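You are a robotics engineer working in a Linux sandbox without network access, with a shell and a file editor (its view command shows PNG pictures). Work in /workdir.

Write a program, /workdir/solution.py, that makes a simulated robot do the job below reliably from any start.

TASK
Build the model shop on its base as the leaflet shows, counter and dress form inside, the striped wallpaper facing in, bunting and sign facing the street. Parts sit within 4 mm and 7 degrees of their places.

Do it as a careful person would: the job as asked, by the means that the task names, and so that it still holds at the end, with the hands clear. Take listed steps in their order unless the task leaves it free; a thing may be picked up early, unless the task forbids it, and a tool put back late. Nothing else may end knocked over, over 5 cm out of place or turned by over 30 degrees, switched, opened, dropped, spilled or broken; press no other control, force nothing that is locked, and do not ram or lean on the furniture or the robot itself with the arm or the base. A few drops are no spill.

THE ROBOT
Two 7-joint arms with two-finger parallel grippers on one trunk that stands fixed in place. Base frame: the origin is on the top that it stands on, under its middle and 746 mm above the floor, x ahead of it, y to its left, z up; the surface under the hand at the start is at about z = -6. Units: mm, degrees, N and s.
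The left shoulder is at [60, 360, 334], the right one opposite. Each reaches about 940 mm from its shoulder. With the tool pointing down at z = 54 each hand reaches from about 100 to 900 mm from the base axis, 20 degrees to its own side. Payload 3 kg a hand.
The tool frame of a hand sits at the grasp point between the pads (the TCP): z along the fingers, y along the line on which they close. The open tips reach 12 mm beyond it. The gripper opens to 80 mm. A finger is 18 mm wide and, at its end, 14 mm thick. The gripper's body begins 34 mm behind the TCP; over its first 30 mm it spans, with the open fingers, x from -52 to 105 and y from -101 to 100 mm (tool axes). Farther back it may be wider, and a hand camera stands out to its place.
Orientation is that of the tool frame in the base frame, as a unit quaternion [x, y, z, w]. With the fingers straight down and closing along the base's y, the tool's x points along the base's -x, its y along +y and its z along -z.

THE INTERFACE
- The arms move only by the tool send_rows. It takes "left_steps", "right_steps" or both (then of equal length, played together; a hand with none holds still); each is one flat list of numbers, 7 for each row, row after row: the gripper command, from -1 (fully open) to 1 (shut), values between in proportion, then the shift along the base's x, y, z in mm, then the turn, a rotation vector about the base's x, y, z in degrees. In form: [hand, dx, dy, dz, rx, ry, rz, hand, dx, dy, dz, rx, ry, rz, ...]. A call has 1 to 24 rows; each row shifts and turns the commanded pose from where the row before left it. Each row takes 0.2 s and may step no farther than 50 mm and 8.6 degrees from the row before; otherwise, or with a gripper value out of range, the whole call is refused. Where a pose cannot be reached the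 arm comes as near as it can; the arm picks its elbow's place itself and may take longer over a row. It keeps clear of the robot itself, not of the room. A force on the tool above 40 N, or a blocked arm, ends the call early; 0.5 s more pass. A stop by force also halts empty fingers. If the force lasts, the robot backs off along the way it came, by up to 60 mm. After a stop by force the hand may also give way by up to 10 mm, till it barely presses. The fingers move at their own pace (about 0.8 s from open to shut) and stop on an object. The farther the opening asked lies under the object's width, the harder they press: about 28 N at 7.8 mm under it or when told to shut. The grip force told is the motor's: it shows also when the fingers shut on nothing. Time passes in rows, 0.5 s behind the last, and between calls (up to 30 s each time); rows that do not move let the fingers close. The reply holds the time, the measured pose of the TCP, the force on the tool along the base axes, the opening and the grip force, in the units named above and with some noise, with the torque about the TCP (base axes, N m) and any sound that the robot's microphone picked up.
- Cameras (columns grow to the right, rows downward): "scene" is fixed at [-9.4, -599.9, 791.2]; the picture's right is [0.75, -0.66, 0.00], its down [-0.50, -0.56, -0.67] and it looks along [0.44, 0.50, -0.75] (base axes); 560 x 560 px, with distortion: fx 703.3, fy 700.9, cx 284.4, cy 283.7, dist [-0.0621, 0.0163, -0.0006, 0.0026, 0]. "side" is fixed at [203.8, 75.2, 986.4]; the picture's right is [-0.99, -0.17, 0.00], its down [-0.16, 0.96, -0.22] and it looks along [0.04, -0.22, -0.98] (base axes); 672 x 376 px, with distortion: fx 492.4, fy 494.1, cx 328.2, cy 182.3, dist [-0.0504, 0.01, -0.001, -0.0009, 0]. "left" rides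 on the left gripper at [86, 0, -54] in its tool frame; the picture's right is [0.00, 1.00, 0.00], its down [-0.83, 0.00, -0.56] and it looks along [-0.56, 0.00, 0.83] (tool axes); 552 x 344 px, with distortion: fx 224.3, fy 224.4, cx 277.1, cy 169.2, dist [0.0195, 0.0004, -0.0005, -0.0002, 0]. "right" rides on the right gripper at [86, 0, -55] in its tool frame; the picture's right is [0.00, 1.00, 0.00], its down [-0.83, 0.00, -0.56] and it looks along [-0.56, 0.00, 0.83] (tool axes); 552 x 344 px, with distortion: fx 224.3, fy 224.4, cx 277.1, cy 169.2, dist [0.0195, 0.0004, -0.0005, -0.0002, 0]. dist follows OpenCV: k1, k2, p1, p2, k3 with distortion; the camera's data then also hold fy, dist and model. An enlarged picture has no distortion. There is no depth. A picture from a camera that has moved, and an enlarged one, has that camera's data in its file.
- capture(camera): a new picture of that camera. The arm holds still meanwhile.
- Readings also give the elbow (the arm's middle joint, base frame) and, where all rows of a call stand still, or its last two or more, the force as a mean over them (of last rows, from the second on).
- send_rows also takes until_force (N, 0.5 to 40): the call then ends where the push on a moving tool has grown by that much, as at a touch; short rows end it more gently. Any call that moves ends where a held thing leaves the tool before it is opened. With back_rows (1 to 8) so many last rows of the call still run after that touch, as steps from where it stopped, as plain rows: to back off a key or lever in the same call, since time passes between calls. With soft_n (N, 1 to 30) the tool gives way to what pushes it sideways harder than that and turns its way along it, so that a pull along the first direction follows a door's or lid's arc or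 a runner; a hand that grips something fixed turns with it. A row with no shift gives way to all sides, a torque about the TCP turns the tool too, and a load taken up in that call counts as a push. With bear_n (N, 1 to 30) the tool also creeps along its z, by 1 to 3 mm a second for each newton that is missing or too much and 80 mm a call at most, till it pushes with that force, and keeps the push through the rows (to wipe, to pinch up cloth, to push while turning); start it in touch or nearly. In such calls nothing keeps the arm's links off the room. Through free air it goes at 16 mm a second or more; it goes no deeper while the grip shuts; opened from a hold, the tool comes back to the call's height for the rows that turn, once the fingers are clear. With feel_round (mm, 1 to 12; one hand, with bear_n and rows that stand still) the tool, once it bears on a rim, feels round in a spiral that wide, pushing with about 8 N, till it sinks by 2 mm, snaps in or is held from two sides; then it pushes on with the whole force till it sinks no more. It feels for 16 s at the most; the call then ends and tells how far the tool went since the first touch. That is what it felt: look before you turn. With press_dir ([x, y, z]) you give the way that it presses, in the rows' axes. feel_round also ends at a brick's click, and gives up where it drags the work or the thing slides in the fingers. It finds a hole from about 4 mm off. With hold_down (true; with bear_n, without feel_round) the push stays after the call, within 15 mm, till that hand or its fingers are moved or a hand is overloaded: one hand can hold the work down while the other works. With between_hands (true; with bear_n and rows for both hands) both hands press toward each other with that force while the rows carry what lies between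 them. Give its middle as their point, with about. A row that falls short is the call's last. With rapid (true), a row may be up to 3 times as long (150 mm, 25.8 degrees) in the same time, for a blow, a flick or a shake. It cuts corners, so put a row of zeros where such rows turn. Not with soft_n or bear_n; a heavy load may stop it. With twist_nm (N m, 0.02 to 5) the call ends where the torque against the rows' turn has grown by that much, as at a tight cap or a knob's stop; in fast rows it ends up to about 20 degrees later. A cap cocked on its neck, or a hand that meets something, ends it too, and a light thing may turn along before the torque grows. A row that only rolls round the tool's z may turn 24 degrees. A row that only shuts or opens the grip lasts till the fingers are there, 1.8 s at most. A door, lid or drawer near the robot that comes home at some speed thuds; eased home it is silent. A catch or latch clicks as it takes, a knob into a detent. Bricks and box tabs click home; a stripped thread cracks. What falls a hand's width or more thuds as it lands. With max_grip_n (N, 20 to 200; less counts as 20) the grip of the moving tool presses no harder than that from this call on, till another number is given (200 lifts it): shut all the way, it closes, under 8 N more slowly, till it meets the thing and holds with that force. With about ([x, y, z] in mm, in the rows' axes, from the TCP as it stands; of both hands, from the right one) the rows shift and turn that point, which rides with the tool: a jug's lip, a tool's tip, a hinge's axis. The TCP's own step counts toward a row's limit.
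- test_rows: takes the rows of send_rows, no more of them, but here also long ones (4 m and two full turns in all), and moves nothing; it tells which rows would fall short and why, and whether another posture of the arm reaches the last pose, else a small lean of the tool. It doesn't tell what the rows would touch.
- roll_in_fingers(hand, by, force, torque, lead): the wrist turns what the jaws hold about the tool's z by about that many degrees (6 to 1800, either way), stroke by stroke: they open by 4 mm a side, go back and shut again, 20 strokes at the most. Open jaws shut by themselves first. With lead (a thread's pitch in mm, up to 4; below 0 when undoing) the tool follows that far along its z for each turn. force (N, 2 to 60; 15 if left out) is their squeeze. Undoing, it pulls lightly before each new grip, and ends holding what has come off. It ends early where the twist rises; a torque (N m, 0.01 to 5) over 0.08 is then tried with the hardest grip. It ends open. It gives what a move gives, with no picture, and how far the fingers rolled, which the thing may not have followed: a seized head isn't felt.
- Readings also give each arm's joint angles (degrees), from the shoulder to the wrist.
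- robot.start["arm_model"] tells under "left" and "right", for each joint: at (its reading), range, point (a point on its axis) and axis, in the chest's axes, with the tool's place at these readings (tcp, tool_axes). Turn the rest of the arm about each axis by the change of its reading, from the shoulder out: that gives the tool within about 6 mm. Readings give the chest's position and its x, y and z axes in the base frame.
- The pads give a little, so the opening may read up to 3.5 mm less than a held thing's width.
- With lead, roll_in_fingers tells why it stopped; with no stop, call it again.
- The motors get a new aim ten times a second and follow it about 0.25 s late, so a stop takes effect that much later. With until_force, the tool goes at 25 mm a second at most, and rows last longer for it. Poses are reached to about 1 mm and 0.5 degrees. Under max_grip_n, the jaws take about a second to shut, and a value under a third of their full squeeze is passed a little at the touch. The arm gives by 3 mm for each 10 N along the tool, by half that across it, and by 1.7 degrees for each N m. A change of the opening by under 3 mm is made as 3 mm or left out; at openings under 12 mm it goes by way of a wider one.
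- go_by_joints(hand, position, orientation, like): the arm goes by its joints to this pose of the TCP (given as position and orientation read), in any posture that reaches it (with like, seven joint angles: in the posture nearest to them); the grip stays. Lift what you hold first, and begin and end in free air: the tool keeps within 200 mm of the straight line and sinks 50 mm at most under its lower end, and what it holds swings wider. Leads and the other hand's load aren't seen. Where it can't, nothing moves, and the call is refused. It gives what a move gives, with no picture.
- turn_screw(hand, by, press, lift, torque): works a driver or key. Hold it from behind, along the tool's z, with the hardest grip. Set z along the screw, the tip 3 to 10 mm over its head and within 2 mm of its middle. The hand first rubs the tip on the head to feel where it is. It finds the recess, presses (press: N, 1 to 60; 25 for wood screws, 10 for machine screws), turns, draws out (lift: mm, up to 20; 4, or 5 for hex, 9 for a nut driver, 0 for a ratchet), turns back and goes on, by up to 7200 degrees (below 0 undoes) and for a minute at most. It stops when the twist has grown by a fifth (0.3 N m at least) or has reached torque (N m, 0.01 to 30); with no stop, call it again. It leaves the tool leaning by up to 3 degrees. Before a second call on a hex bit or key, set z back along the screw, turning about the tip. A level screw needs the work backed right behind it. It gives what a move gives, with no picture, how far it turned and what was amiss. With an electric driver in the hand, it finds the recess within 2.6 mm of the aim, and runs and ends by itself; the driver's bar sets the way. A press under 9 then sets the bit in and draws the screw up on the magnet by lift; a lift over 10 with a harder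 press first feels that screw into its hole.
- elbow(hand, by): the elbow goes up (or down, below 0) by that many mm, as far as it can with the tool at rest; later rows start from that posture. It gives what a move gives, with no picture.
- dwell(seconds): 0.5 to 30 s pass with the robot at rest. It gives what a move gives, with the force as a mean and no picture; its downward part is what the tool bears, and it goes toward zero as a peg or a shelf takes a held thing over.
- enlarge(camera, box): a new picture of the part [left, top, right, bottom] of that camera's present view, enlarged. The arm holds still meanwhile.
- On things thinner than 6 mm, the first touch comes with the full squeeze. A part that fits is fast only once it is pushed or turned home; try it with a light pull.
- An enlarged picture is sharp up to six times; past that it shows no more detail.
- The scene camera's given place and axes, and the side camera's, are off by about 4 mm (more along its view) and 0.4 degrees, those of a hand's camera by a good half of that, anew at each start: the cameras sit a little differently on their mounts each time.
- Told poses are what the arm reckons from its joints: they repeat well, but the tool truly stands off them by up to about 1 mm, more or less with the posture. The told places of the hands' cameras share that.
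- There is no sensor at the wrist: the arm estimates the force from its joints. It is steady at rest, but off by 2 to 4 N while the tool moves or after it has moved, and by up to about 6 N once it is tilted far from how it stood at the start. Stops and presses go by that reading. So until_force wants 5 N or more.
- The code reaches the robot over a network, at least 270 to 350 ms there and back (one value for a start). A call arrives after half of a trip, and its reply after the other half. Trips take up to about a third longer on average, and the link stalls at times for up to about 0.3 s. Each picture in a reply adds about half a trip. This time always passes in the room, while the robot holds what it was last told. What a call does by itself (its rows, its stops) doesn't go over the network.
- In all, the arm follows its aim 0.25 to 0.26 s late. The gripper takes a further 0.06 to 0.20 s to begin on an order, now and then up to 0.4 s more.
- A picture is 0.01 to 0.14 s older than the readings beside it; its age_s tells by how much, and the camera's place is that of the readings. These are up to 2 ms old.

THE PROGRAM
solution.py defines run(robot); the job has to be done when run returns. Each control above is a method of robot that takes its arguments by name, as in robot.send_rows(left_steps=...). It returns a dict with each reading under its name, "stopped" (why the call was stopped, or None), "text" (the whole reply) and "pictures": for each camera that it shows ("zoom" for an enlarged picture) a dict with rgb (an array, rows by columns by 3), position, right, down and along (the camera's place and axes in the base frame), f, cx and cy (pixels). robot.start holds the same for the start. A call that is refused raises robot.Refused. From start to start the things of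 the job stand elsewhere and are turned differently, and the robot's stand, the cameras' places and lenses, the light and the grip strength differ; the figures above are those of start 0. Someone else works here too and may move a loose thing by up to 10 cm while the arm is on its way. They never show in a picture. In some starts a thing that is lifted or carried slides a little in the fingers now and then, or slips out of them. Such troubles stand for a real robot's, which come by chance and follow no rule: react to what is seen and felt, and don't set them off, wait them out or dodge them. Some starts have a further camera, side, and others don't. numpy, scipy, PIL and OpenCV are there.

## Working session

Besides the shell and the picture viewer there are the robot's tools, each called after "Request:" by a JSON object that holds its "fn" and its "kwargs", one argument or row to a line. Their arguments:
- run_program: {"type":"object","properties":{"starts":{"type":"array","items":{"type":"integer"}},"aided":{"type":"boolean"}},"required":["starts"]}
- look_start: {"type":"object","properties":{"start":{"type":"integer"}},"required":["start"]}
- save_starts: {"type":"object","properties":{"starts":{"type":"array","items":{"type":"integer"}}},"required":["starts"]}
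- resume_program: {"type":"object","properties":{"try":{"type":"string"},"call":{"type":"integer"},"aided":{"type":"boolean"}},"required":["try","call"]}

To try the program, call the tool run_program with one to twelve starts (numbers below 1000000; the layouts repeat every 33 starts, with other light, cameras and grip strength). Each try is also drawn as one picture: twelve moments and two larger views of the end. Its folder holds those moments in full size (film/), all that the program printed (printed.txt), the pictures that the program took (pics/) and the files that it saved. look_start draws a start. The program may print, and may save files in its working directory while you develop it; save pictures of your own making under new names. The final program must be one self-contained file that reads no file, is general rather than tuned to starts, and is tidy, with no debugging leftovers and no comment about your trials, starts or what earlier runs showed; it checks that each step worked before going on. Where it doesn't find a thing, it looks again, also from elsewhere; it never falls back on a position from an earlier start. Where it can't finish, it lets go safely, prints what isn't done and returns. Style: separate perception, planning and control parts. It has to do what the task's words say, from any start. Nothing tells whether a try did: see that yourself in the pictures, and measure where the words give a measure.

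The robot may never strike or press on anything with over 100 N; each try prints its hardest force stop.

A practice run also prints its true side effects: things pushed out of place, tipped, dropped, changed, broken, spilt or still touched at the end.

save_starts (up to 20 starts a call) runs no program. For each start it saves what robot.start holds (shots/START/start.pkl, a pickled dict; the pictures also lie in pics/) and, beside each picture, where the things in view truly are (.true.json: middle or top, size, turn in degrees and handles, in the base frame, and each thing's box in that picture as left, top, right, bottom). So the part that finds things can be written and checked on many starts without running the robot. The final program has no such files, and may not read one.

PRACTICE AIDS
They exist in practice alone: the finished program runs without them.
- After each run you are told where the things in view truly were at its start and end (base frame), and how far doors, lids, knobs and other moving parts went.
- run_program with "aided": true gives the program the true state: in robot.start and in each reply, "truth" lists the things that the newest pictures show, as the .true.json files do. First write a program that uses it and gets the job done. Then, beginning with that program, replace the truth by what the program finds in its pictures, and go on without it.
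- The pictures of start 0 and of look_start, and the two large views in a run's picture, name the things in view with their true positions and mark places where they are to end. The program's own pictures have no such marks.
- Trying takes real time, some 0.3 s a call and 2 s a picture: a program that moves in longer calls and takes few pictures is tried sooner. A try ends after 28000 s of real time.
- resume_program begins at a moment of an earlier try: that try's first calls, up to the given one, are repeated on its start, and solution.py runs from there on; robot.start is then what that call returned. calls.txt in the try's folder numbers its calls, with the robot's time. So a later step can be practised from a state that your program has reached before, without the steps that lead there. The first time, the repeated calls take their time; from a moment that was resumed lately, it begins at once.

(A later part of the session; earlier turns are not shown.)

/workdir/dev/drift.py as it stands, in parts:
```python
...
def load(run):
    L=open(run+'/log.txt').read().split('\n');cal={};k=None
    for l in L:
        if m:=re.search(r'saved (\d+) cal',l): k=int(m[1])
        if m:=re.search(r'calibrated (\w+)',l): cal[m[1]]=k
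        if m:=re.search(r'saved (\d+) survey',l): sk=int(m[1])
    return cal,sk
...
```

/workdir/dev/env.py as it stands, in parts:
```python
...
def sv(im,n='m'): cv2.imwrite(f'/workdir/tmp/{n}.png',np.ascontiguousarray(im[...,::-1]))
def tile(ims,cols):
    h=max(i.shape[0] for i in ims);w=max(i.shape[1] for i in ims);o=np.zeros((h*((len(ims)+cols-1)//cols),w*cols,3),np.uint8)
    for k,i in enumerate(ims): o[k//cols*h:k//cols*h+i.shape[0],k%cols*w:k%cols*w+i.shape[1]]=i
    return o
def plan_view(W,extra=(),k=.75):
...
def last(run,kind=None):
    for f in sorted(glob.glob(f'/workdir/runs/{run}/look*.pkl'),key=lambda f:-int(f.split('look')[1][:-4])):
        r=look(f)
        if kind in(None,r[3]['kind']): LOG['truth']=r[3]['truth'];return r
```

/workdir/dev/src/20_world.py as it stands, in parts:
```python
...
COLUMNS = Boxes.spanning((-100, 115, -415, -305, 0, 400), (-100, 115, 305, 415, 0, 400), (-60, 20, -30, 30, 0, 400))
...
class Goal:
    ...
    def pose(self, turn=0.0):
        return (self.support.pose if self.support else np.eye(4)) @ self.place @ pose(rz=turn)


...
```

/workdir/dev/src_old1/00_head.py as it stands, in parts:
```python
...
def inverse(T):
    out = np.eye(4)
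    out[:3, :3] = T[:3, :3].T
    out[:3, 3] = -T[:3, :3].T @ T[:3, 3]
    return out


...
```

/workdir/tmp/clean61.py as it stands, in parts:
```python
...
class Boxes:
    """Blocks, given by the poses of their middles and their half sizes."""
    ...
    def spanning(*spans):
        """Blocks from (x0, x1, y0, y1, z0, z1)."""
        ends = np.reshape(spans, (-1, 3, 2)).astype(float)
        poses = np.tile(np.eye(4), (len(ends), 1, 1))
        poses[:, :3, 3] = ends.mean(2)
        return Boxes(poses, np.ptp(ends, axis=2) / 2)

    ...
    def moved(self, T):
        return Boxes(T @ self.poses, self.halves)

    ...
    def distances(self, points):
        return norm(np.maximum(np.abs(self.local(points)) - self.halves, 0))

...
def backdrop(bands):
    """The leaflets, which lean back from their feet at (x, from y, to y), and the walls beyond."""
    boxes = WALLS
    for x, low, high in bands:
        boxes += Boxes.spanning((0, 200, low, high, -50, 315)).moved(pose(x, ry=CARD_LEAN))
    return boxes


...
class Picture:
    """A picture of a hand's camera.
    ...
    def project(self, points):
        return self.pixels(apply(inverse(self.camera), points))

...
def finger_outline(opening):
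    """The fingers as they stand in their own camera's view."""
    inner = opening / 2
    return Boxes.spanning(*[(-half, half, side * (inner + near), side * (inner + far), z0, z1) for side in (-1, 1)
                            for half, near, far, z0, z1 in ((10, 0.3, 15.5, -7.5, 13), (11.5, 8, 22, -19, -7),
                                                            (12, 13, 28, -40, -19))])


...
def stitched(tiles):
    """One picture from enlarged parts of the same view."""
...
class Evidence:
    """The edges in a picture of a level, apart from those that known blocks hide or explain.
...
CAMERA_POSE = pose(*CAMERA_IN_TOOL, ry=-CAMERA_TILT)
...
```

```bash
cd /workdir && sed -n '866,880p' runs/061_start146/calls.txt | tr '\n' ';'; cat > dev/raw2.py <<'E'
# rebuild stitched pictures of an unlogged run
exec(open('/workdir/dev/env.py').read())
import json
def rawpics(run,firsts,mount=np.zeros(6)):
    run=glob.glob('/workdir/runs/'+run+'*')[0]
    F=sorted(glob.glob(run+'/pics/*_zoom.json'),key=lambda f:int(f.split('/')[-1].split('_')[0]))
    N=[int(l.split()[0]) for l in open(run+'/calls.txt') if 'enlarge' in l];M=dict(zip(N,F));out=[]
    for n in firsts:
        T=[]
        while n in M:
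            d=json.load(open(M[n]));d['rgb']=cv2.imread(M[n][:-4]+'png')[...,::-1].copy();p=Picture(d,mount)
            p.tool=p.told@inverse(CAMERA_POSE@pose(rz=90));p.robot=finger_outline(0).moved(p.tool)+COLUMNS;T.append(p);n+=1
        out.append(stitched(T) if len(T)>1 else T[0])
    return out
E
python3 - <<'E'
exec(open('/workdir/dev/raw2.py').read())
P=rawpics('061_start146',[879,886,894]);ims=[]
for p in P:
    c=p.project(np.array([500,-560,0.])).astype(int);print(p.size,c)
    im=np.pad(p.rgb,((300,300),(300,300),(0,0)))[c[1]+80:c[1]+520,c[0]+80:c[0]+520];ims.append(im[::-1,::-1])
sv(tile(ims,3))
E
cat dev/src/20_world.py | sed -n 1,178p
```

```text
866 1446.2 s test_rows;867 1446.5 s enlarge;868 1448.5 s send_rows;869 1448.8 s enlarge;870 1451.4 s send_rows;871 1451.7 s enlarge;872 1452.8 s send_rows;873 1454.6 s send_rows;874 1456.2 s send_rows;875 1458.5 s send_rows;876 1459.9 s send_rows;877 1462.7 s go_by_joints;878 1464.9 s go_by_joints;879 1465.2 s enlarge;880 1465.7 s enlarge;[906 866] [359 647]
[815 762] [230 391]
[775 732] [384 265]


# =============================================================================
# The world, as far as it is known
# =============================================================================

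CARD_LEAN = 31.0
NEAREST_LEAFLET = 450.0
STRAY_HEIGHT = 18.0
CELL = 5
CELLS = np.moveaxis(np.mgrid[0:700:CELL, -750:450:CELL, 0:1][..., 0], 0, -1).astype(float)
ROBOT_FEET = Boxes.spanning((-100, 160, -460, -260, -20, 0), (-100, 160, 260, 460, -20, 0), (-55, 55, -55, 55, -20, 0))
COLUMNS = Boxes.spanning((-100, 115, -415, -305, 0, 400), (-100, 115, 305, 415, 0, 400), (-60, 20, -30, 30, 0, 400))
# The bounds within which the arms stay, short of the room's walls.
WALLS = Boxes.spanning((700, 900, -1500, 1500, -50, 1500), (150, 900, 500, 900, -50, 1500),
                       (-1000, 150, 522, 900, -50, 1500), (-1000, -260, -1500, 1500, -50, 1500))
WORK_MIDDLE = np.array([350.0, -150.0])


def at_cells(values, points):
    """Of values for the CELLS, those under the points."""
    rows, columns = np.moveaxis(np.int32((points[..., :2] - CELLS[0, 0, :2]) / CELL + 0.5), -1, 0)
    return values[rows.clip(0, len(values) - 1), columns.clip(0, len(values.T) - 1)]


def backdrop(bands):
    """The leaflets, which lean back from their feet at (x, from y, to y), and the walls beyond."""
    boxes = WALLS
    for x, low, high in bands:
        boxes += Boxes.spanning((0, 200, low, high, -50, 315)).moved(pose(x, ry=CARD_LEAN))
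    return boxes


def blocks(things):
    """Blocks for those of the things whose poses are known."""
    return sum((thing.box().moved(thing.pose) for thing in things if thing.pose is not None), Boxes.spanning())


@dataclass
class Goal:
    """A place for a part: in the frame of its support or, with none, on the bare table."""
    support: Thing
    place: np.ndarray
    turns: tuple
    entry: float = 0.0
    sidestep: float = 0.0

    def pose(self, turn=0.0):
        return (self.support.pose if self.support else np.eye(4)) @ self.place @ pose(rz=turn)


class World:
    """What is known of the table and of the things on it.

    strays: blocks for low things that are not of the kit; suspects: blocks for where a missing thing may be.
    room: the bare table round each of the CELLS.
    """

    def __init__(self):
        self.table = -6.0
        self.backdrop = backdrop([(470, -1500, 1500)])
        self.strays = self.suspects = Boxes.spanning()
        self.room = np.full(CELLS.shape[:2], np.inf)
        self.base, self.rack = Thing("base", BASE), Thing("rack", RACK)
        self.parts = kit_parts()
        self.things = {thing.name: thing for thing in [self.base, self.rack, *self.parts]}

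    @property
    def mapped(self):
        return np.isfinite(self.room[0, 0])

    def set_scale(self, scale):
        for thing in self.things.values():
            thing.scale = scale

    def seat(self, part):
        """Where the part belongs."""
        return Goal(self.things[part.support], pose(*np.multiply(part.seat, part.scale)), part.turns,
                    part.entry * part.scale, part.sidestep)

    def berth(self, part):
        return Goal(self.rack, pose(*np.multiply(part.berth, part.scale)),
                    part.turns if part.shape.round else (0, 180), part.entry * part.scale)

    def sockets(self, part):
        goals = [self.seat(part)] + ([self.berth(part)] if part.berth else [])
        return [goal for goal in goals if goal.support.pose is not None]

    def seated_pose(self, part):
        return self.seat(part).pose(part.turns[0])

    def riders(self, thing):
        """The parts that stand in or on this thing."""
        near = [part for part in self.parts if part.carrier == thing.name]
        return near + [rider for part in near for rider in self.riders(part)]

    def board_under(self, thing):
        """The base, rack or roof that a thing stands in, or else the thing itself."""
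        while isinstance(thing, Part) and thing.carrier and thing.shape is not ROOF:
            thing = self.things[thing.carrier]
        return thing

    def held(self, hand):
        return next((part for part in self.parts if part.hold and part.hold.hand == hand), None)

    def offset(self, rider, thing):
        """A rider's pose in the frame of the thing; until the rack is found, its riders are as they were packed."""
        if isinstance(thing, Part):
            return self.seat(rider).place
        return self.berth(rider).place if thing.pose is None else inverse(thing.pose) @ rider.pose

    def move(self, thing, T):
        """Give a thing a new pose, and take its riders along."""
        for part in self.riders(thing):
            part.pose = T @ self.offset(part, thing)
        thing.pose = T

    def socket_at(self, part, T):
        """(name of the support, exact pose) of the socket in which a part at this pose stands, or None."""
        for goal in self.sockets(part):
            home = min(map(goal.pose, goal.turns), key=lambda home: norm(turn_between(home, T)))
            if norm((home - T)[:3, 3]) < 3 and norm(turn_between(home, T)[:3 - part.shape.round]) < 6:
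                return goal.support.name, goal.pose() if part.shape.round else home
        return None

    def lodge(self, part, T):
        """Note that a part was seen at this pose: in one of its sockets, or loose."""
        part.carrier, T = self.socket_at(part, T) or (None, T)
        self.move(part, T)

    def imagined(self):
        """A copy in which things may be moved about."""
        return copy.deepcopy(self, {id(thing.shape): thing.shape for thing in self.things.values()})

    def suspect(self, thing, T):
        """Keep the hands off a place where a thing may stand with its riders."""
        for member in [thing, *self.riders(thing)]:
            self.suspects += member.box().moved(T if member is thing else T @ self.offset(member, thing))

    def boards(self, without=None):
        return blocks(board for board in (self.base, self.rack) if board is not without)

    def blockers(self, thing):
        """What may hide this thing."""
        return blocks(part for part in self.parts if part is not thing) + self.boards(thing).moved(pose(z=-0.5))

    def floor(self):
        """What the finger tips may come close to."""
        return Boxes.spanning((-1000, 1000, -1500, 1500, self.table - 100, self.table)) + ROBOT_FEET + self.boards()

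    def clutter(self, without=()):
        return self.backdrop + self.strays + self.suspects + blocks(part for part in self.parts if part not in without)

    def others(self, thing=None):
        """Blocks for all that is known of the kit, but for this thing and its riders."""
        own = [thing, *self.riders(thing)] if thing else []
        return blocks(other for other in self.things.values() if other not in own)

    def relief(self, thing):
        """For each of the CELLS, the height on which a thing would come to rest there."""
        heights = np.full(CELLS.shape[:2], self.table)
        for corners in self.others(thing).corners().reshape(-1, 8, 3) if isinstance(thing, Part) else ():
            hull = cv2.convexHull(np.int32(np.round((corners - CELLS[0, 0]) / CELL))[:, 1::-1].copy())
            heights = np.maximum(heights, cv2.fillConvexPoly(heights.copy(), hull, corners[:, 2].max()))
        return heights

    def room_at(self, points):
        return at_cells(self.room, points)

    def room_round(self, thing):
        """The bare table round a thing as a whole."""
        corners = thing.corners()
        return self.room_at(np.linspace(corners[:, None], corners[None], 13)).min()

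    def headroom(self, points):
        """How high the points stay over the low things that may lie beside the bare table."""
        return points[self.room_at(points) < 15, 2].min(initial=np.inf) - self.table - STRAY_HEIGHT
```

View /workdir/tmp/m.png

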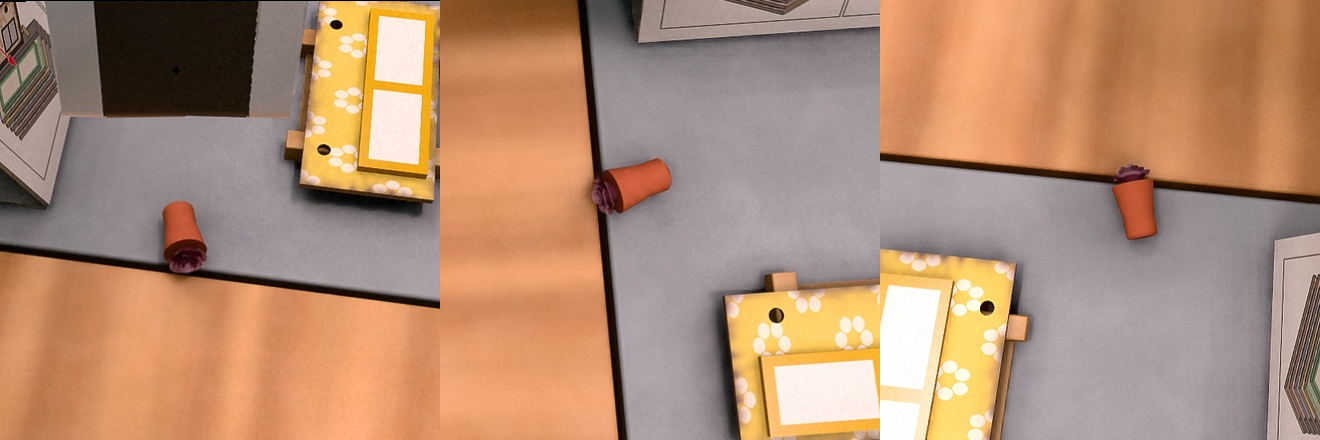

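```bash
cd /workdir && cat dev/src/36_table.py; python3 - <<'E'
exec(open('/workdir/dev/raw2.py').read())
W,pics,_,d=last('062_start146','survey')
print(W.backdrop.poses[4:,:3,3],W.backdrop.halves[4:]);print(W.backdrop.distances(np.array([515,-550,-1.])))
mount=[p.mount for p in pics][-1];print(mount)
P=rawpics('061_start146',[879,886,894],mount)
ims=[plan_view(W,[Boxes.spanning((505,525,-565,-535,0,1))])]
for p in P[1:]:
    e=Evidence(p,W.table,W.backdrop);ims.append(cv2.resize(np.uint8(p.rgb*(.4+.6*e.open[...,None]))[::-1,::-1],None,fx=.62,fy=.62))
sv(tile(ims,3))
E
```

```text
# =============================================================================
# Perception: the table
# =============================================================================

CENTRAL = norm(CELLS[..., :2] - WORK_MIDDLE) < 220
KNOT = 0.028


def covered_cells(evidence, level):
    """Which of the CELLS show something else than the bare wooden top, in all pictures that show them.

    Edges alone may be the wood's grain, and count only where they join a patch of another colour.
    """
    seen = wooden = bare = False
    for view in evidence:
        picture = view.picture
        pixels = picture.project(CELLS + level * UP)
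        edges = picture.sample(view.field(2.0), pixels)
        shown = picture.inside(pixels) & (edges[..., 2] > 0.99)
        shade = np.log(picture.sample(picture.smooth_light(), pixels) + 0.01)
        tint = shade - shade.mean(-1, keepdims=True)
        wood = np.median(tint[shown & CENTRAL], 0)
        depth = tint @ wood / (wood @ wood)
        alike = shown & (depth > 0.55) & (depth < 1.7) & (unit(tint) @ unit(wood) > 0.94)
        seen, wooden, bare = seen | shown, wooden | alike, bare | alike & (norm(edges[..., :2]) < 0.2)
    covered = ndimage.grey_closing(ndimage.grey_opening(np.uint8(seen & ~bare), 2), 3)
    covered = ndimage.binary_propagation(ndimage.grey_opening(np.uint8(seen & ~wooden), 2), mask=covered)
    covered = covered[tuple(ndimage.distance_transform_edt(~seen, return_distances=False, return_indices=True))]
    pieces = ndimage.label(1 - ndimage.grey_closing(np.uint8(covered), 3))[0]
    return pieces != np.bincount(pieces[pieces > 0]).argmax()


def knottiness(view):
    """For each pixel, by what share the light changes over a mm, in the direction in which it changes least."""
    slopes = [down - 1j * right for down, right in view.picture.slopes()]
    directed, total = sum(slope ** 2 for slope in slopes), sum(np.abs(slope) ** 2 for slope in slopes)
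    field = np.dstack([directed.real, directed.imag, total]).astype(np.float32) * view.open[..., None] / 3
    field = cv2.GaussianBlur(field, (0, 0), 3 * view.density)
    return np.sqrt(np.maximum(field[..., 2] - norm(field[..., :2]), 0)) * np.float32(view.density)


def knotted_cells(evidence, level):
    """Which of the CELLS show edges in all directions, as small things do even if they have the wood's colour."""
    knots = np.inf
    for view in evidence:
        picture = view.picture
        pixels = picture.project(CELLS + (level + 5) * UP)
        shown = picture.inside(pixels) & (picture.sample(view.open, pixels) > 0.99)
        knotty = picture.sample(knottiness(view), pixels)
        knots = np.minimum(knots, np.where(shown, knotty - np.median(knotty[shown & CENTRAL]), np.inf))
    knots[np.isinf(knots)] = 0
    return ndimage.binary_fill_holes(ndimage.binary_dilation(knots > 3 * KNOT, iterations=5, mask=knots > KNOT))


def stray_blocks(covered, level):
    """Blocks for the things that stand by themselves on the bare top."""
    islands = [CELLS[island] for island in ndimage.find_objects(ndimage.label(covered)[0])]
    return Boxes.spanning(*[(*cells[[0, -1], 0, 0], *cells[0, [0, -1], 1], level, level + STRAY_HEIGHT)
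                            for cells in islands if 2 < min(cells.shape[:2]) and max(cells.shape[:2]) < 20])


def leaflet_bands(covered):
    """(x of the foot, from y, to y) of what stands along the far side of the table."""
    xs, ys = CELLS[:, 0, 0], CELLS[0, :, 1]
    feet = np.where(covered, 0, xs[:, None]).max(0).clip(NEAREST_LEAFLET, 640)
    feet = (ndimage.median_filter(feet, 11).reshape(-1, 6).min(1) + 10) // 10 * 10
    runs = [(x, [y for _, y in run]) for x, run in itertools.groupby(zip(feet.repeat(6), ys), first)]
    beyond = [(NEAREST_LEAFLET, -1500, ys[0]), (NEAREST_LEAFLET, ys[-1], 1500)]
    return [(x, run[0], run[-1] + CELL) for x, run in runs] + beyond


def map_table(world, pictures):
    """Note what stands on the table beside the kit."""
    known = world.others() + ROBOT_FEET
    known = Boxes(known.poses, known.halves + 3)
    evidence = [Evidence(picture, world.table, known) for picture in pictures]
    covered = covered_cells(evidence, world.table)
    knotted = ndimage.grey_opening(np.uint8(knotted_cells(evidence, world.table) & ~covered), 2) > 0
    world.backdrop = backdrop(leaflet_bands(covered))
    world.strays = stray_blocks(covered, world.table) + stray_blocks(knotted, world.table)
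    world.room = ndimage.distance_transform_edt(~covered & ~knotted) * CELL

[[  613.96  -630.      62.07]
 [  803.96  -480.      62.07]
 [  763.96  -435.      62.07]
 [  753.96  -405.      62.07]
 [  723.96  -345.      62.07]
 [  733.96  -255.      62.07]
 [  723.96  -165.      62.07]
 [  713.96   -60.      62.07]
 [  793.96    15.      62.07]
 [  803.96    75.      62.07]
 [  733.96   195.      62.07]
 [  723.96   300.      62.07]
 [  713.96   375.      62.07]
 [  733.96   435.      62.07]
 [  603.96 -1125.      62.07]
 [  603.96   972.5     62.07]] [[100.  120.  182.5]
 [100.   30.  182.5]
 [100.   15.  182.5]
 [100.   15.  182.5]
 [100.   45.  182.5]
 [100.   45.  182.5]
 [100.   45.  182.5]
 [100.   60.  182.5]
 [100.   15.  182.5]
 [100.   45.  182.5]
 [100.   75.  182.5]
 [100.   30.  182.5]
 [100.   45.  182.5]
 [100.   15.  182.5]
 [100.  375.  182.5]
 [100.  527.5 182.5]]
[ 185.   1050.   1132.43  775.      0.    123.64  128.64  148.77  166.66  256.02  343.18  431.68  560.45  591.68  672.27  821.32  880.82  971.57
  200.    995.  ]
[-0.25  0.68 -1.15  0.04  0.06 -0.07]
```

View /workdir/tmp/m.png

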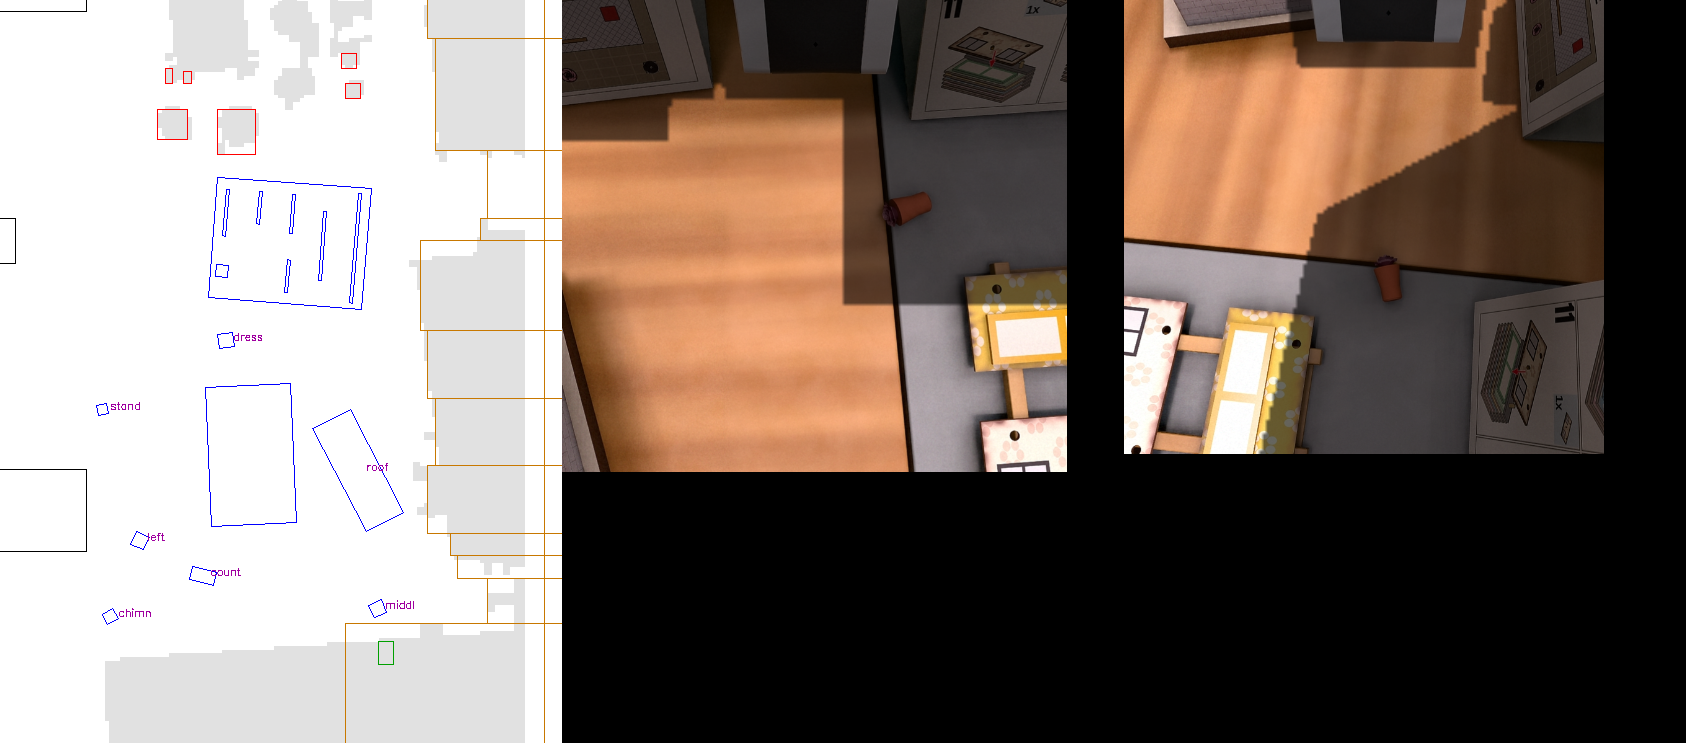

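```bash
cd /workdir && cat dev/src/36_table.py
```

```text
# =============================================================================
# Perception: the table
# =============================================================================

CENTRAL = norm(CELLS[..., :2] - WORK_MIDDLE) < 220
KNOT = 0.028


def covered_cells(evidence, level):
    """Which of the CELLS show something else than the bare wooden top, in all pictures that show them.

    Edges alone may be the wood's grain, and count only where they join a patch of another colour.
    """
    seen = wooden = bare = False
    for view in evidence:
        picture = view.picture
        pixels = picture.project(CELLS + level * UP)
        edges = picture.sample(view.field(2.0), pixels)
        shown = picture.inside(pixels) & (edges[..., 2] > 0.99)
        shade = np.log(picture.sample(picture.smooth_light(), pixels) + 0.01)
        tint = shade - shade.mean(-1, keepdims=True)
        wood = np.median(tint[shown & CENTRAL], 0)
        depth = tint @ wood / (wood @ wood)
        alike = shown & (depth > 0.55) & (depth < 1.7) & (unit(tint) @ unit(wood) > 0.94)
        seen, wooden, bare = seen | shown, wooden | alike, bare | alike & (norm(edges[..., :2]) < 0.2)
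    covered = ndimage.grey_closing(ndimage.grey_opening(np.uint8(seen & ~bare), 2), 3)
    covered = ndimage.binary_propagation(ndimage.grey_opening(np.uint8(seen & ~wooden), 2), mask=covered)
    covered = covered[tuple(ndimage.distance_transform_edt(~seen, return_distances=False, return_indices=True))]
    pieces = ndimage.label(1 - ndimage.grey_closing(np.uint8(covered), 3))[0]
    return pieces != np.bincount(pieces[pieces > 0]).argmax()


def knottiness(view):
    """For each pixel, by what share the light changes over a mm, in the direction in which it changes least."""
    slopes = [down - 1j * right for down, right in view.picture.slopes()]
    directed, total = sum(slope ** 2 for slope in slopes), sum(np.abs(slope) ** 2 for slope in slopes)
    field = np.dstack([directed.real, directed.imag, total]).astype(np.float32) * view.open[..., None] / 3
    field = cv2.GaussianBlur(field, (0, 0), 3 * view.density)
    return np.sqrt(np.maximum(field[..., 2] - norm(field[..., :2]), 0)) * np.float32(view.density)


def knotted_cells(evidence, level):
    """Which of the CELLS show edges in all directions, as small things do even if they have the wood's colour."""
    knots = np.inf
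    for view in evidence:
        picture = view.picture
        pixels = picture.project(CELLS + (level + 5) * UP)
        shown = picture.inside(pixels) & (picture.sample(view.open, pixels) > 0.99)
        knotty = picture.sample(knottiness(view), pixels)
        knots = np.minimum(knots, np.where(shown, knotty - np.median(knotty[shown & CENTRAL]), np.inf))
    knots[np.isinf(knots)] = 0
    return ndimage.binary_fill_holes(ndimage.binary_dilation(knots > 3 * KNOT, iterations=5, mask=knots > KNOT))


def stray_blocks(covered, level):
    """Blocks for the things that stand by themselves on the bare top."""
    islands = [CELLS[island] for island in ndimage.find_objects(ndimage.label(covered)[0])]
    return Boxes.spanning(*[(*cells[[0, -1], 0, 0], *cells[0, [0, -1], 1], level, level + STRAY_HEIGHT)
                            for cells in islands if 2 < min(cells.shape[:2]) and max(cells.shape[:2]) < 20])


def leaflet_bands(covered):
    """(x of the foot, from y, to y) of what stands along the far side of the table."""
    xs, ys = CELLS[:, 0, 0], CELLS[0, :, 1]
    feet = np.where(covered, 0, xs[:, None]).max(0).clip(NEAREST_LEAFLET, 640)
    feet = (ndimage.median_filter(feet, 11).reshape(-1, 6).min(1) + 10) // 10 * 10
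    runs = [(x, [y for _, y in run]) for x, run in itertools.groupby(zip(feet.repeat(6), ys), first)]
    beyond = [(NEAREST_LEAFLET, -1500, ys[0]), (NEAREST_LEAFLET, ys[-1], 1500)]
    return [(x, run[0], run[-1] + CELL) for x, run in runs] + beyond


def map_table(world, pictures):
    """Note what stands on the table beside the kit."""
    known = world.others() + ROBOT_FEET
    known = Boxes(known.poses, known.halves + 3)
    evidence = [Evidence(picture, world.table, known) for picture in pictures]
    covered = covered_cells(evidence, world.table)
    knotted = ndimage.grey_opening(np.uint8(knotted_cells(evidence, world.table) & ~covered), 2) > 0
    world.backdrop = backdrop(leaflet_bands(covered))
    world.strays = stray_blocks(covered, world.table) + stray_blocks(knotted, world.table)
    world.room = ndimage.distance_transform_edt(~covered & ~knotted) * CELL
```

```bash
cd /workdir && cat dev/src/34_find.py && cat dev/raw2.py && cat dev/env.py
```

```text
# =============================================================================
# Perception: finding things
# =============================================================================

FAINT_EDGE = 0.01
OUTLINE_POINTS = 48
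BATCH = 30000
ON_LEVEL, ANY_WAY = np.array([1, 1, 0, 0, 0, 1]), np.ones(6)
ARM_ERROR = (0.5, 0.5, 0.5, 0, 0, 0)
PRINT_CONTRAST = 0.04
# How far, in radians about x, y and z, a part may lean from a stance: on a corner, or on one of its edges.
LEAN_SPREADS = [(0.15, 0.15, 0), (0.6, 0.6, 0), (0.6, 0, 0), (0, 0.6, 0)]
SPHERE = np.array([(np.sqrt(1 - z * z) * np.cos(2.4 * k), np.sqrt(1 - z * z) * np.sin(2.4 * k), z)
                   for k, z in enumerate(np.linspace(-1, 1, 300))], np.float32)


def stitched(tiles):
    """One picture from enlarged parts of the same view."""
    focal = tiles[0].focal
    low = np.min([-tile.centre * focal / tile.focal for tile in tiles], 0)
    high = np.max([(tile.size - tile.centre) * focal / tile.focal for tile in tiles], 0)
    whole = copy.copy(tiles[0])
    whole.centre, whole.size = -low, (high - low).astype(int)
    rays = np.float32((np.stack(np.meshgrid(*map(np.arange, whole.size)), -1) - whole.centre) / focal)
    total = weight = 1e-6
    for tile in tiles:
        pixels = rays * np.float32(tile.focal) + np.float32(tile.centre)
        share = np.clip(np.minimum(pixels + 1, np.float32(tile.size) - pixels), 0, 30).prod(-1)[..., None]
        total, weight = total + share * tile.sample(tile.rgb, pixels), weight + share
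    whole.rgb = np.round(total / weight).astype(np.uint8)
    return whole


def best_first(sightings):
    return sorted(sightings, key=first, reverse=True)


def ranking(scores, places):
    """Indices from the best score down, with a handicap for each better one at nearly the same place."""
    cells = np.floor(places / 25) @ (1e6, 1e3, 1)
    order = np.lexsort((-scores, cells))
    rivals = np.arange(len(order)) - np.searchsorted(cells[order], cells[order])
    return order[np.argsort(0.03 * np.log1p(rivals) - scores[order])]


@cache
def outline(shape, direction):
    """Short pieces of the edges that are seen from one of the SPHERE's directions: their starts, then their ends."""
    edges = edges_facing(shape, 500 * SPHERE[direction])
    spread = np.cumsum(norm(np.cross(edges.along, SPHERE[direction])))
    edges = edges[np.searchsorted(spread, (np.arange(OUTLINE_POINTS) + 0.5) * spread[-1] / OUTLINE_POINTS)]
    return np.float32(np.r_[edges.points, edges.points + edges.along])


class Evidence:
    """The edges in a picture of a level, apart from those that known blocks hide or explain.

    Each pixel holds the cosine and sine of twice its edge's direction, by the edge's clearness, so that
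    clutter without a common direction sums to nothing.
    """

    def __init__(self, picture, level, known):
        self.picture, self.camera, self.blurred = picture, picture.camera, {}
        self.density = picture.focal / norm(picture.on_level(picture.size / 2, level) - self.camera[:3, 3])
        edges = sum((down - 1j * right) ** 2 for down, right in picture.slopes()) / 3
        slope = np.sqrt(np.abs(edges)) + 1e-6
        ridge = np.maximum(slope - cv2.GaussianBlur(slope, (0, 0), 3.0), 0) ** 2
        edges *= ridge / (cv2.dilate(ridge, np.ones((3, 3))) + FAINT_EDGE ** 2) / slope ** 2
        ticks = [np.linspace(2, end - 3, int(end / self.density / 2.5)) for end in picture.size]
        coarse, hiders = np.dstack(np.meshgrid(*ticks)), picture.robot + known
        hidden = [hiders.hide(self.camera[:3, 3], row, 1) for row in picture.on_level(coarse, level)]
        self.open = cv2.resize(1 - np.float32(hidden), tuple(picture.size))
        self.edges = np.dstack([edges.real, edges.imag]).astype(np.float32) * self.open[..., None]

    def field(self, blur):
        """The edges, spread by that many mm, and as a third channel how much the lack of one counts."""
        if blur not in self.blurred:
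            self.blurred, spread = {}, max(blur * self.density, 1.0)
            edges = cv2.GaussianBlur(self.edges, (0, 0), spread) * np.float32(np.hypot(1.2, spread))
            edges *= (self.open / np.maximum(norm(edges), 1))[..., None]
            self.blurred[blur] = np.dstack([edges, np.maximum(self.open, 0.25)])
        return self.blurred[blur]

    def votes(self, thing, poses, blur):
        """For each pose, how much of the thing's outline lies on edges, and how much of it is in view."""
        seen = np.float32(inverse(self.camera) @ poses)
        turns, origins = seen[:, :3, :3], seen[:, None, :3, 3]
        eyes = -(origins @ turns)[:, 0] - thing.box().poses[0, :3, 3]
        directions, index = np.unique((np.float32(eyes) @ SPHERE.T).argmax(1), return_inverse=True)
        pieces = np.array([outline(thing.shape, k) for k in directions])
        points = np.float32(pieces * thing.scale)[index] @ turns.transpose(0, 2, 1) + origins
        starts, ends = np.split((points[..., 0] + 1j * points[..., 1]) / np.maximum(points[..., 2], 1), 2, axis=1)
        pixels = np.complex64(starts * self.picture.focal + complex(*self.picture.centre))
        along = (ends - starts) ** 2
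        found = cv2.remap(self.field(blur), pixels.real, pixels.imag, cv2.INTER_NEAREST)
        agree = (found[..., 0] * along.real + found[..., 1] * along.imag) / (np.abs(along) + 1e-12)
        return agree.mean(1), found[..., 2].mean(1)

    def colours(self, points):
        """The sum of the colours at each row of points, as far as they are in view."""
        pixels = self.picture.project(points)
        shown = self.picture.inside(pixels) * self.picture.sample(self.open, pixels)
        return (self.picture.sample(self.picture.rgb, pixels) * shown[..., None]).sum(1)


@cache
def stances(shape):
    """The turns at which a shape can rest on a level; upright first."""
    points = shape.rings.reshape(-1, 3) - (shape.top + shape.bottom) / 2 * UP
    found = [np.eye(4)]
    for axis in np.eye(3)[:1 if shape.round else 2]:
        tilts = [pose(0, 0, 0, *axis * angle) for angle in range(190 if shape.round else 360)]
        heights = np.array([-apply(tilt, points)[:, 2].min() for tilt in tilts])
        found += [tilts[k] for k in range(8, len(tilts) - 8) if heights[k] <= heights[k - 8:k + 9].min()]
    return np.array(found)


def settled(shape, T):
    """The pose, taken to a stance if it is near one; a round shape is spun so that its x is level."""
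    down = T[:3, :3] @ max(stances(shape)[:, 2, :3], key=lambda up: up @ T[2, :3])
    middle, tilt = pose(*apply(T, (shape.top + shape.bottom) / 2 * UP)), angle_between(down, UP)
    if np.radians(tilt) * max(shape.top, *shape.half) < 3:
        T = middle @ pose(0, 0, 0, *unit(np.cross(down, UP)) * tilt) @ inverse(middle) @ T
    return T @ pose(rz=np.degrees(np.arctan2(-T[2, 0], T[2, 1])) * shape.round)


def print_contrast(part, picture, blockers):
    """The side of a panel that a picture shows, and how strongly pink and pale take turns along it; None if unseen."""
    eye = picture.camera[:3, 3]
    facing = unit(eye - part.middle) @ part.pose[:3, 1]
    along = np.arange(6 - part.shape.half[0], part.shape.half[0] - 6, 0.5)
    heights = part.shape.top - np.arange(4) - (4 if part.shape.top > WALL_HEIGHT else 10)
    points = apply(part.pose, part.scale * np.array([[(x, 2 * np.sign(facing), z) for x in along] for z in heights]))
    pixels = picture.project(points)
    shown = (picture.inside(pixels) & ~(picture.robot + blockers).hide(eye, points, 1)).all(0)
    if abs(facing) < 0.35 or shown.mean() < 0.4:
        return None
    light = picture.sample(picture.smooth_light(), pixels).mean(0)[shown] + 0.01
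    redness = np.log(light[:, 0] / light[:, 1])
    return np.sign(facing), np.median(np.abs(redness - ndimage.gaussian_filter1d(redness, 12)))


class Finder:
    """Finds things in a set of pictures."""

    def __init__(self, world, pictures):
        self.world, self.pictures, self.random = world, pictures, np.random.default_rng(0)

    def strewn(self, thing, turns, area, count, tips=0):
        """Batches of poses of a thing at rest in an area (two opposite corners), at one of the turns and any heading.

        In every other batch it leans on what it barely overlaps, and does not lie on it. It gets so many random
        tips, of which it keeps those that bring it lower.
        """
        random, middle = self.random, thing.box().poses[0]
        rim = thing.shape.rings.reshape(-1, 3) * thing.scale - middle[:3, 3]
        relief, probes = self.world.relief(thing), random.dirichlet(np.full(len(rim), 2 / len(rim)), 30) @ rim

        def heights(turns, places, overlap):
            points = probes @ turns.swapaxes(1, 2)
            depths = -(turns[:, 2] @ rim.T).min(1)
            clear = np.maximum(points[..., 2] + depths[:, None] - 2 * thing.box().halves.min(), 0)
            rests = np.sort(at_cells(relief, points[..., :2] + places[:, None]) - clear)
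            return depths + np.maximum(rests[:, -overlap], self.world.table)

        for overlap in np.resize((1, 5), count // BATCH):
            poses, places = turns[random.integers(len(turns), size=BATCH)], random.uniform(*area, (BATCH, 2))
            turned = Rotation.from_rotvec(random.uniform(0, 2 * np.pi, (BATCH, 1)) * UP).as_matrix() @ poses[:, :3, :3]
            high = heights(turned, places, overlap)
            for _ in range(tips):
                tipped = Rotation.from_rotvec(random.normal(0, (0.15, 0.15, 0), (BATCH, 3))).as_matrix() @ turned
                lower = (trial := heights(tipped, places, overlap)) < high
                turned[lower], high[lower] = tipped[lower], trial[lower]
            poses[:, :3] = np.dstack([turned, np.c_[places, high]])
            yield poses @ inverse(middle)

    def likeness(self, thing, poses, evidence, blur):
        """How well the pictures bear out each pose of a thing, with the largest of its riders."""
        riders = sorted(self.world.riders(thing), key=lambda part: -part.shape.half[0])[:3]
        votes = np.zeros((2, len(poses)))
        for member in [thing, *riders]:
            own = poses if member is thing else poses @ self.world.offset(member, thing)
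            for view in evidence:
                near = np.flatnonzero(view.picture.inside(view.picture.project(own[:, :3, 3]), -300))
                for start in range(0, len(near), 4000):
                    chunk = near[start:start + 4000]
                    votes[:, chunk] += view.votes(member, own[chunk], blur)
        return votes[0] / (votes[1] + 0.3 * (1 + len(riders)))

    def possible(self, thing, poses, evidence):
        """Which poses show the thing's hue and keep out of the other things; a board may have shoved parts aside."""
        world, box = self.world, thing.box()
        others = world.others(thing) if isinstance(thing, Part) else world.boards(thing)
        panels = blocks(part for part in world.parts if part.shape.flat and part not in (thing, *world.riders(thing)))
        fits = (tool_gap(others, box, poses) > -10) & (panels.distances((poses @ box.poses)[:, :3, 3]) > 0.5).all(1)
        if thing.shape.hue is not None:
            heights = np.linspace(0.15, 0.85, 6)[:, None] * thing.shape.top * thing.scale
            colours = sum(view.colours(poses[:, None, :3, 3] + heights * poses[:, None, :3, 2]) for view in evidence)
            hue, saturation, _ = cv2.cvtColor(np.float32([colours]), cv2.COLOR_RGB2HSV)[0].T
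            fits &= (np.abs(wrap(hue - thing.shape.hue)) < 40) & (saturation > 0.25)
        return fits

    def climb(self, thing, batches, evidence, blur, freedom):
        """The likeliest poses near the given ones that differ from each other, with their likeness; the best first."""
        middle, size = thing.box().poses[0], norm(thing.box().halves[0])
        poses, scores = np.empty((0, 4, 4)), []
        for batch in batches:
            poses, scores = np.r_[poses, batch], np.r_[scores, self.likeness(thing, batch, evidence, blur)]
            order = ranking(scores, (poses @ middle)[:, :3, 3])[:10000]
            poses, scores = poses[order], scores[order]
        if not len(poses) or not len(poses := poses[self.possible(thing, poses, evidence)]):
            return []
        for count, blur in zip(np.geomspace(1500, 100, 15).astype(int), np.geomspace(blur, 1, 3).repeat(5)):
            trials = np.repeat([poses[:count] @ middle], 10, 0)
            nudges = self.random.normal(0, 0.7 * blur, (9, trials.shape[1], 6)) * freedom
            turns = Rotation.from_rotvec(nudges[..., 3:].reshape(-1, 3) / size).as_matrix()
            trials[1:, :, :3, :3] = turns.reshape(9, -1, 3, 3) @ trials[1:, :, :3, :3]
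            trials[1:, :, :3, 3] += nudges[..., :3]
            trials = trials @ inverse(middle)
            scores = self.likeness(thing, trials.reshape(-1, 4, 4), evidence, blur).reshape(10, -1)
            order = ranking(scores.max(0), (trials[0] @ middle)[:, :3, 3])
            poses, scores = trials[scores.argmax(0)[order], order], scores.max(0)[order]
        marks = np.c_[poses[:, :3, 3], size * poses[:, :3, 2], size * poses[:, :3, 0] * bool(thing.shape.holes)]
        distinct = []
        for k in np.flatnonzero(self.possible(thing, poses, evidence)):
            if all(norm(marks[k] - marks[other]) > 10 for other in distinct):
                distinct.append(k)
        return list(zip(scores[distinct], poses[distinct]))

    def fitted(self, thing, T, freedom):
        """(share of its edges that are met, less where most are hidden; pose) of a thing fitted from the pose T."""
        world = self.world.imagined()
        twin = world.things[thing.name]
        world.move(twin, T)
        blockers, middle = world.blockers(twin), pose(*twin.middle)
        fit = fit_pose(twin, self.pictures, freedom * (3, 3, 3, 6, 6, 6), blockers, (3, 2, 1.2, 1.2), middle)
        fit.met = [met for picture in self.pictures
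                   for met in fit_pose(copy.copy(twin), [picture], ARM_ERROR, blockers, (1.5, 0.7), middle).met]
        in_view = sum(map(len, fit.met)) / (sum(len(visible_edges(twin, picture)) for picture in self.pictures) + 1)
        return fit.share * (1 if thing.shape.holes else min(in_view / 0.6, 1)), twin.pose

    def sightings(self, thing, batches, freedom=ANY_WAY, guesses=()):
        """(merit, pose) of where a thing may be, near the poses in the batches or at the guesses; the best first."""
        world, blur = self.world, np.clip(norm(thing.box().halves[0]) / 14, 2, 6)
        known = blocks(part for part in world.parts
                       if part is not thing and not part.shape.holes and part not in world.riders(thing))
        if world.mapped:
            known += world.backdrop
        evidence = [Evidence(picture, world.table, known) for picture in self.pictures]
        likeliest, found = self.climb(thing, batches if evidence else [], evidence, blur, freedom)[:8], []
        for likeness, T in likeliest + [(0, T) for T in guesses]:
            share, T = self.fitted(thing, T, freedom)
            found.append((share + max(likeness, *self.likeness(thing, T[None], evidence, 1.0)) / 2, T))
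        return best_first(found)

    def upright(self, thing, area):
        """Sightings of a thing that stands on its foot."""
        return self.sightings(thing, self.strewn(thing, stances(thing.shape)[:1], area, 150000), ON_LEVEL)

    def anyhow(self, thing, area, count, guesses=()):
        """Sightings of a thing that may stand, lie, lean or stick in one of its holes; count sets the effort."""
        HOOK({60000: "close", 270000: "wide", 810000: "all"}[count], self, self.pictures, thing, area)  #DBG
        if not isinstance(thing, Part):
            return self.upright(thing, area)
        level = stances(thing.shape)
        thickness = np.ptp(level[:, 2, :3] @ thing.shape.rings.reshape(-1, 3).T, axis=1)
        lying = level[thickness < thickness.min() + 1]
        leaning = level[self.random.integers(len(level), size=20000)]
        tilts = self.random.normal(0, self.random.choice(LEAN_SPREADS, len(leaning)))
        leaning[:, :3, :3] = Rotation.from_rotvec(tilts).as_matrix() @ leaning[:, :3, :3]
        found = best_first(self.sightings(thing, self.strewn(thing, level, area, count), ON_LEVEL)
                           + self.sightings(thing, self.strewn(thing, lying, area, count, tips=8))
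                           + self.sightings(thing, self.strewn(thing, leaning, area, 2 * count)))
        guesses = [*guesses, *(goal.pose(goal.turns[0]) for goal in self.world.sockets(thing))]
        end_for_end = pose(z=(thing.shape.top + TAB * thing.shape.flat) * thing.scale, rx=180)
        seeds = [*guesses, *(T @ turn for _, T in found[:5] for turn in (np.eye(4), end_for_end))]
        return best_first(found + self.sightings(thing, [np.repeat([T], 20, 0) for T in seeds], guesses=guesses))
# rebuild stitched pictures of an unlogged run
exec(open('/workdir/dev/env.py').read())
import json
def rawpics(run,firsts,mount=np.zeros(6)):
    run=glob.glob('/workdir/runs/'+run+'*')[0]
    F=sorted(glob.glob(run+'/pics/*_zoom.json'),key=lambda f:int(f.split('/')[-1].split('_')[0]))
    N=[int(l.split()[0]) for l in open(run+'/calls.txt') if 'enlarge' in l];M=dict(zip(N,F));out=[]
    for n in firsts:
        T=[]
        while n in M:
            d=json.load(open(M[n]));d['rgb']=cv2.imread(M[n][:-4]+'png')[...,::-1].copy();p=Picture(d,mount)
            p.tool=p.told@inverse(CAMERA_POSE@pose(rz=90));p.robot=finger_outline(0).moved(p.tool)+COLUMNS;T.append(p);n+=1
        out.append(stitched(T) if len(T)>1 else T[0])
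    return out
import sys,time,pickle,glob,os;sys.path.insert(0,'/workdir/dev')
from lib import source
from truths import truth
exec(source());exec(open('/workdir/dev/tw.py').read())
HOOK=lambda *a:None
np.set_printoptions(suppress=True,linewidth=150,precision=2)
if os.path.exists("/workdir/tmp/m.png"): os.remove("/workdir/tmp/m.png")
def sv(im,n='m'): cv2.imwrite(f'/workdir/tmp/{n}.png',np.ascontiguousarray(im[...,::-1]))
def tile(ims,cols):
    h=max(i.shape[0] for i in ims);w=max(i.shape[1] for i in ims);o=np.zeros((h*((len(ims)+cols-1)//cols),w*cols,3),np.uint8)
    for k,i in enumerate(ims): o[k//cols*h:k//cols*h+i.shape[0],k%cols*w:k%cols*w+i.shape[1]]=i
    return o
def plan_view(W,extra=(),k=.75):
    im=np.full((int(1200*k),int(750*k),3),255,np.uint8);uv=lambda P:np.int32(np.c_[P[:,0],450-P[:,1]]*k)
    m=cv2.resize(np.uint8(W.room.T[::-1]<=0),(int(700*k),int(1200*k)),interpolation=0)>0;im[:,:m.shape[1]][m]=(225,225,225)
    def bx(B,c,t=1):
        for i in range(len(B.poses)): cv2.polylines(im,[cv2.convexHull(uv(B[i:i+1].corners()))],True,c,t)
    bx(W.backdrop.moved(pose(26)),(200,120,0));bx(W.strays,(255,0,0));bx(COLUMNS,(0,0,0));bx(blocks(W.things.values()),(0,0,255))
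    for e in extra: bx(e,(0,160,0))
    for t in W.parts:
        if t.loose: cv2.putText(im,t.name[:5],tuple(map(int,uv(t.middle[None])[0]+(8,0))),0,.35,(160,0,160))
    return im[int(130*k):int(1120*k)]
def last(run,kind=None):
    for f in sorted(glob.glob(f'/workdir/runs/{run}/look*.pkl'),key=lambda f:-int(f.split('look')[1][:-4])):
        r=look(f)
        if kind in(None,r[3]['kind']): LOG['truth']=r[3]['truth'];return r
```

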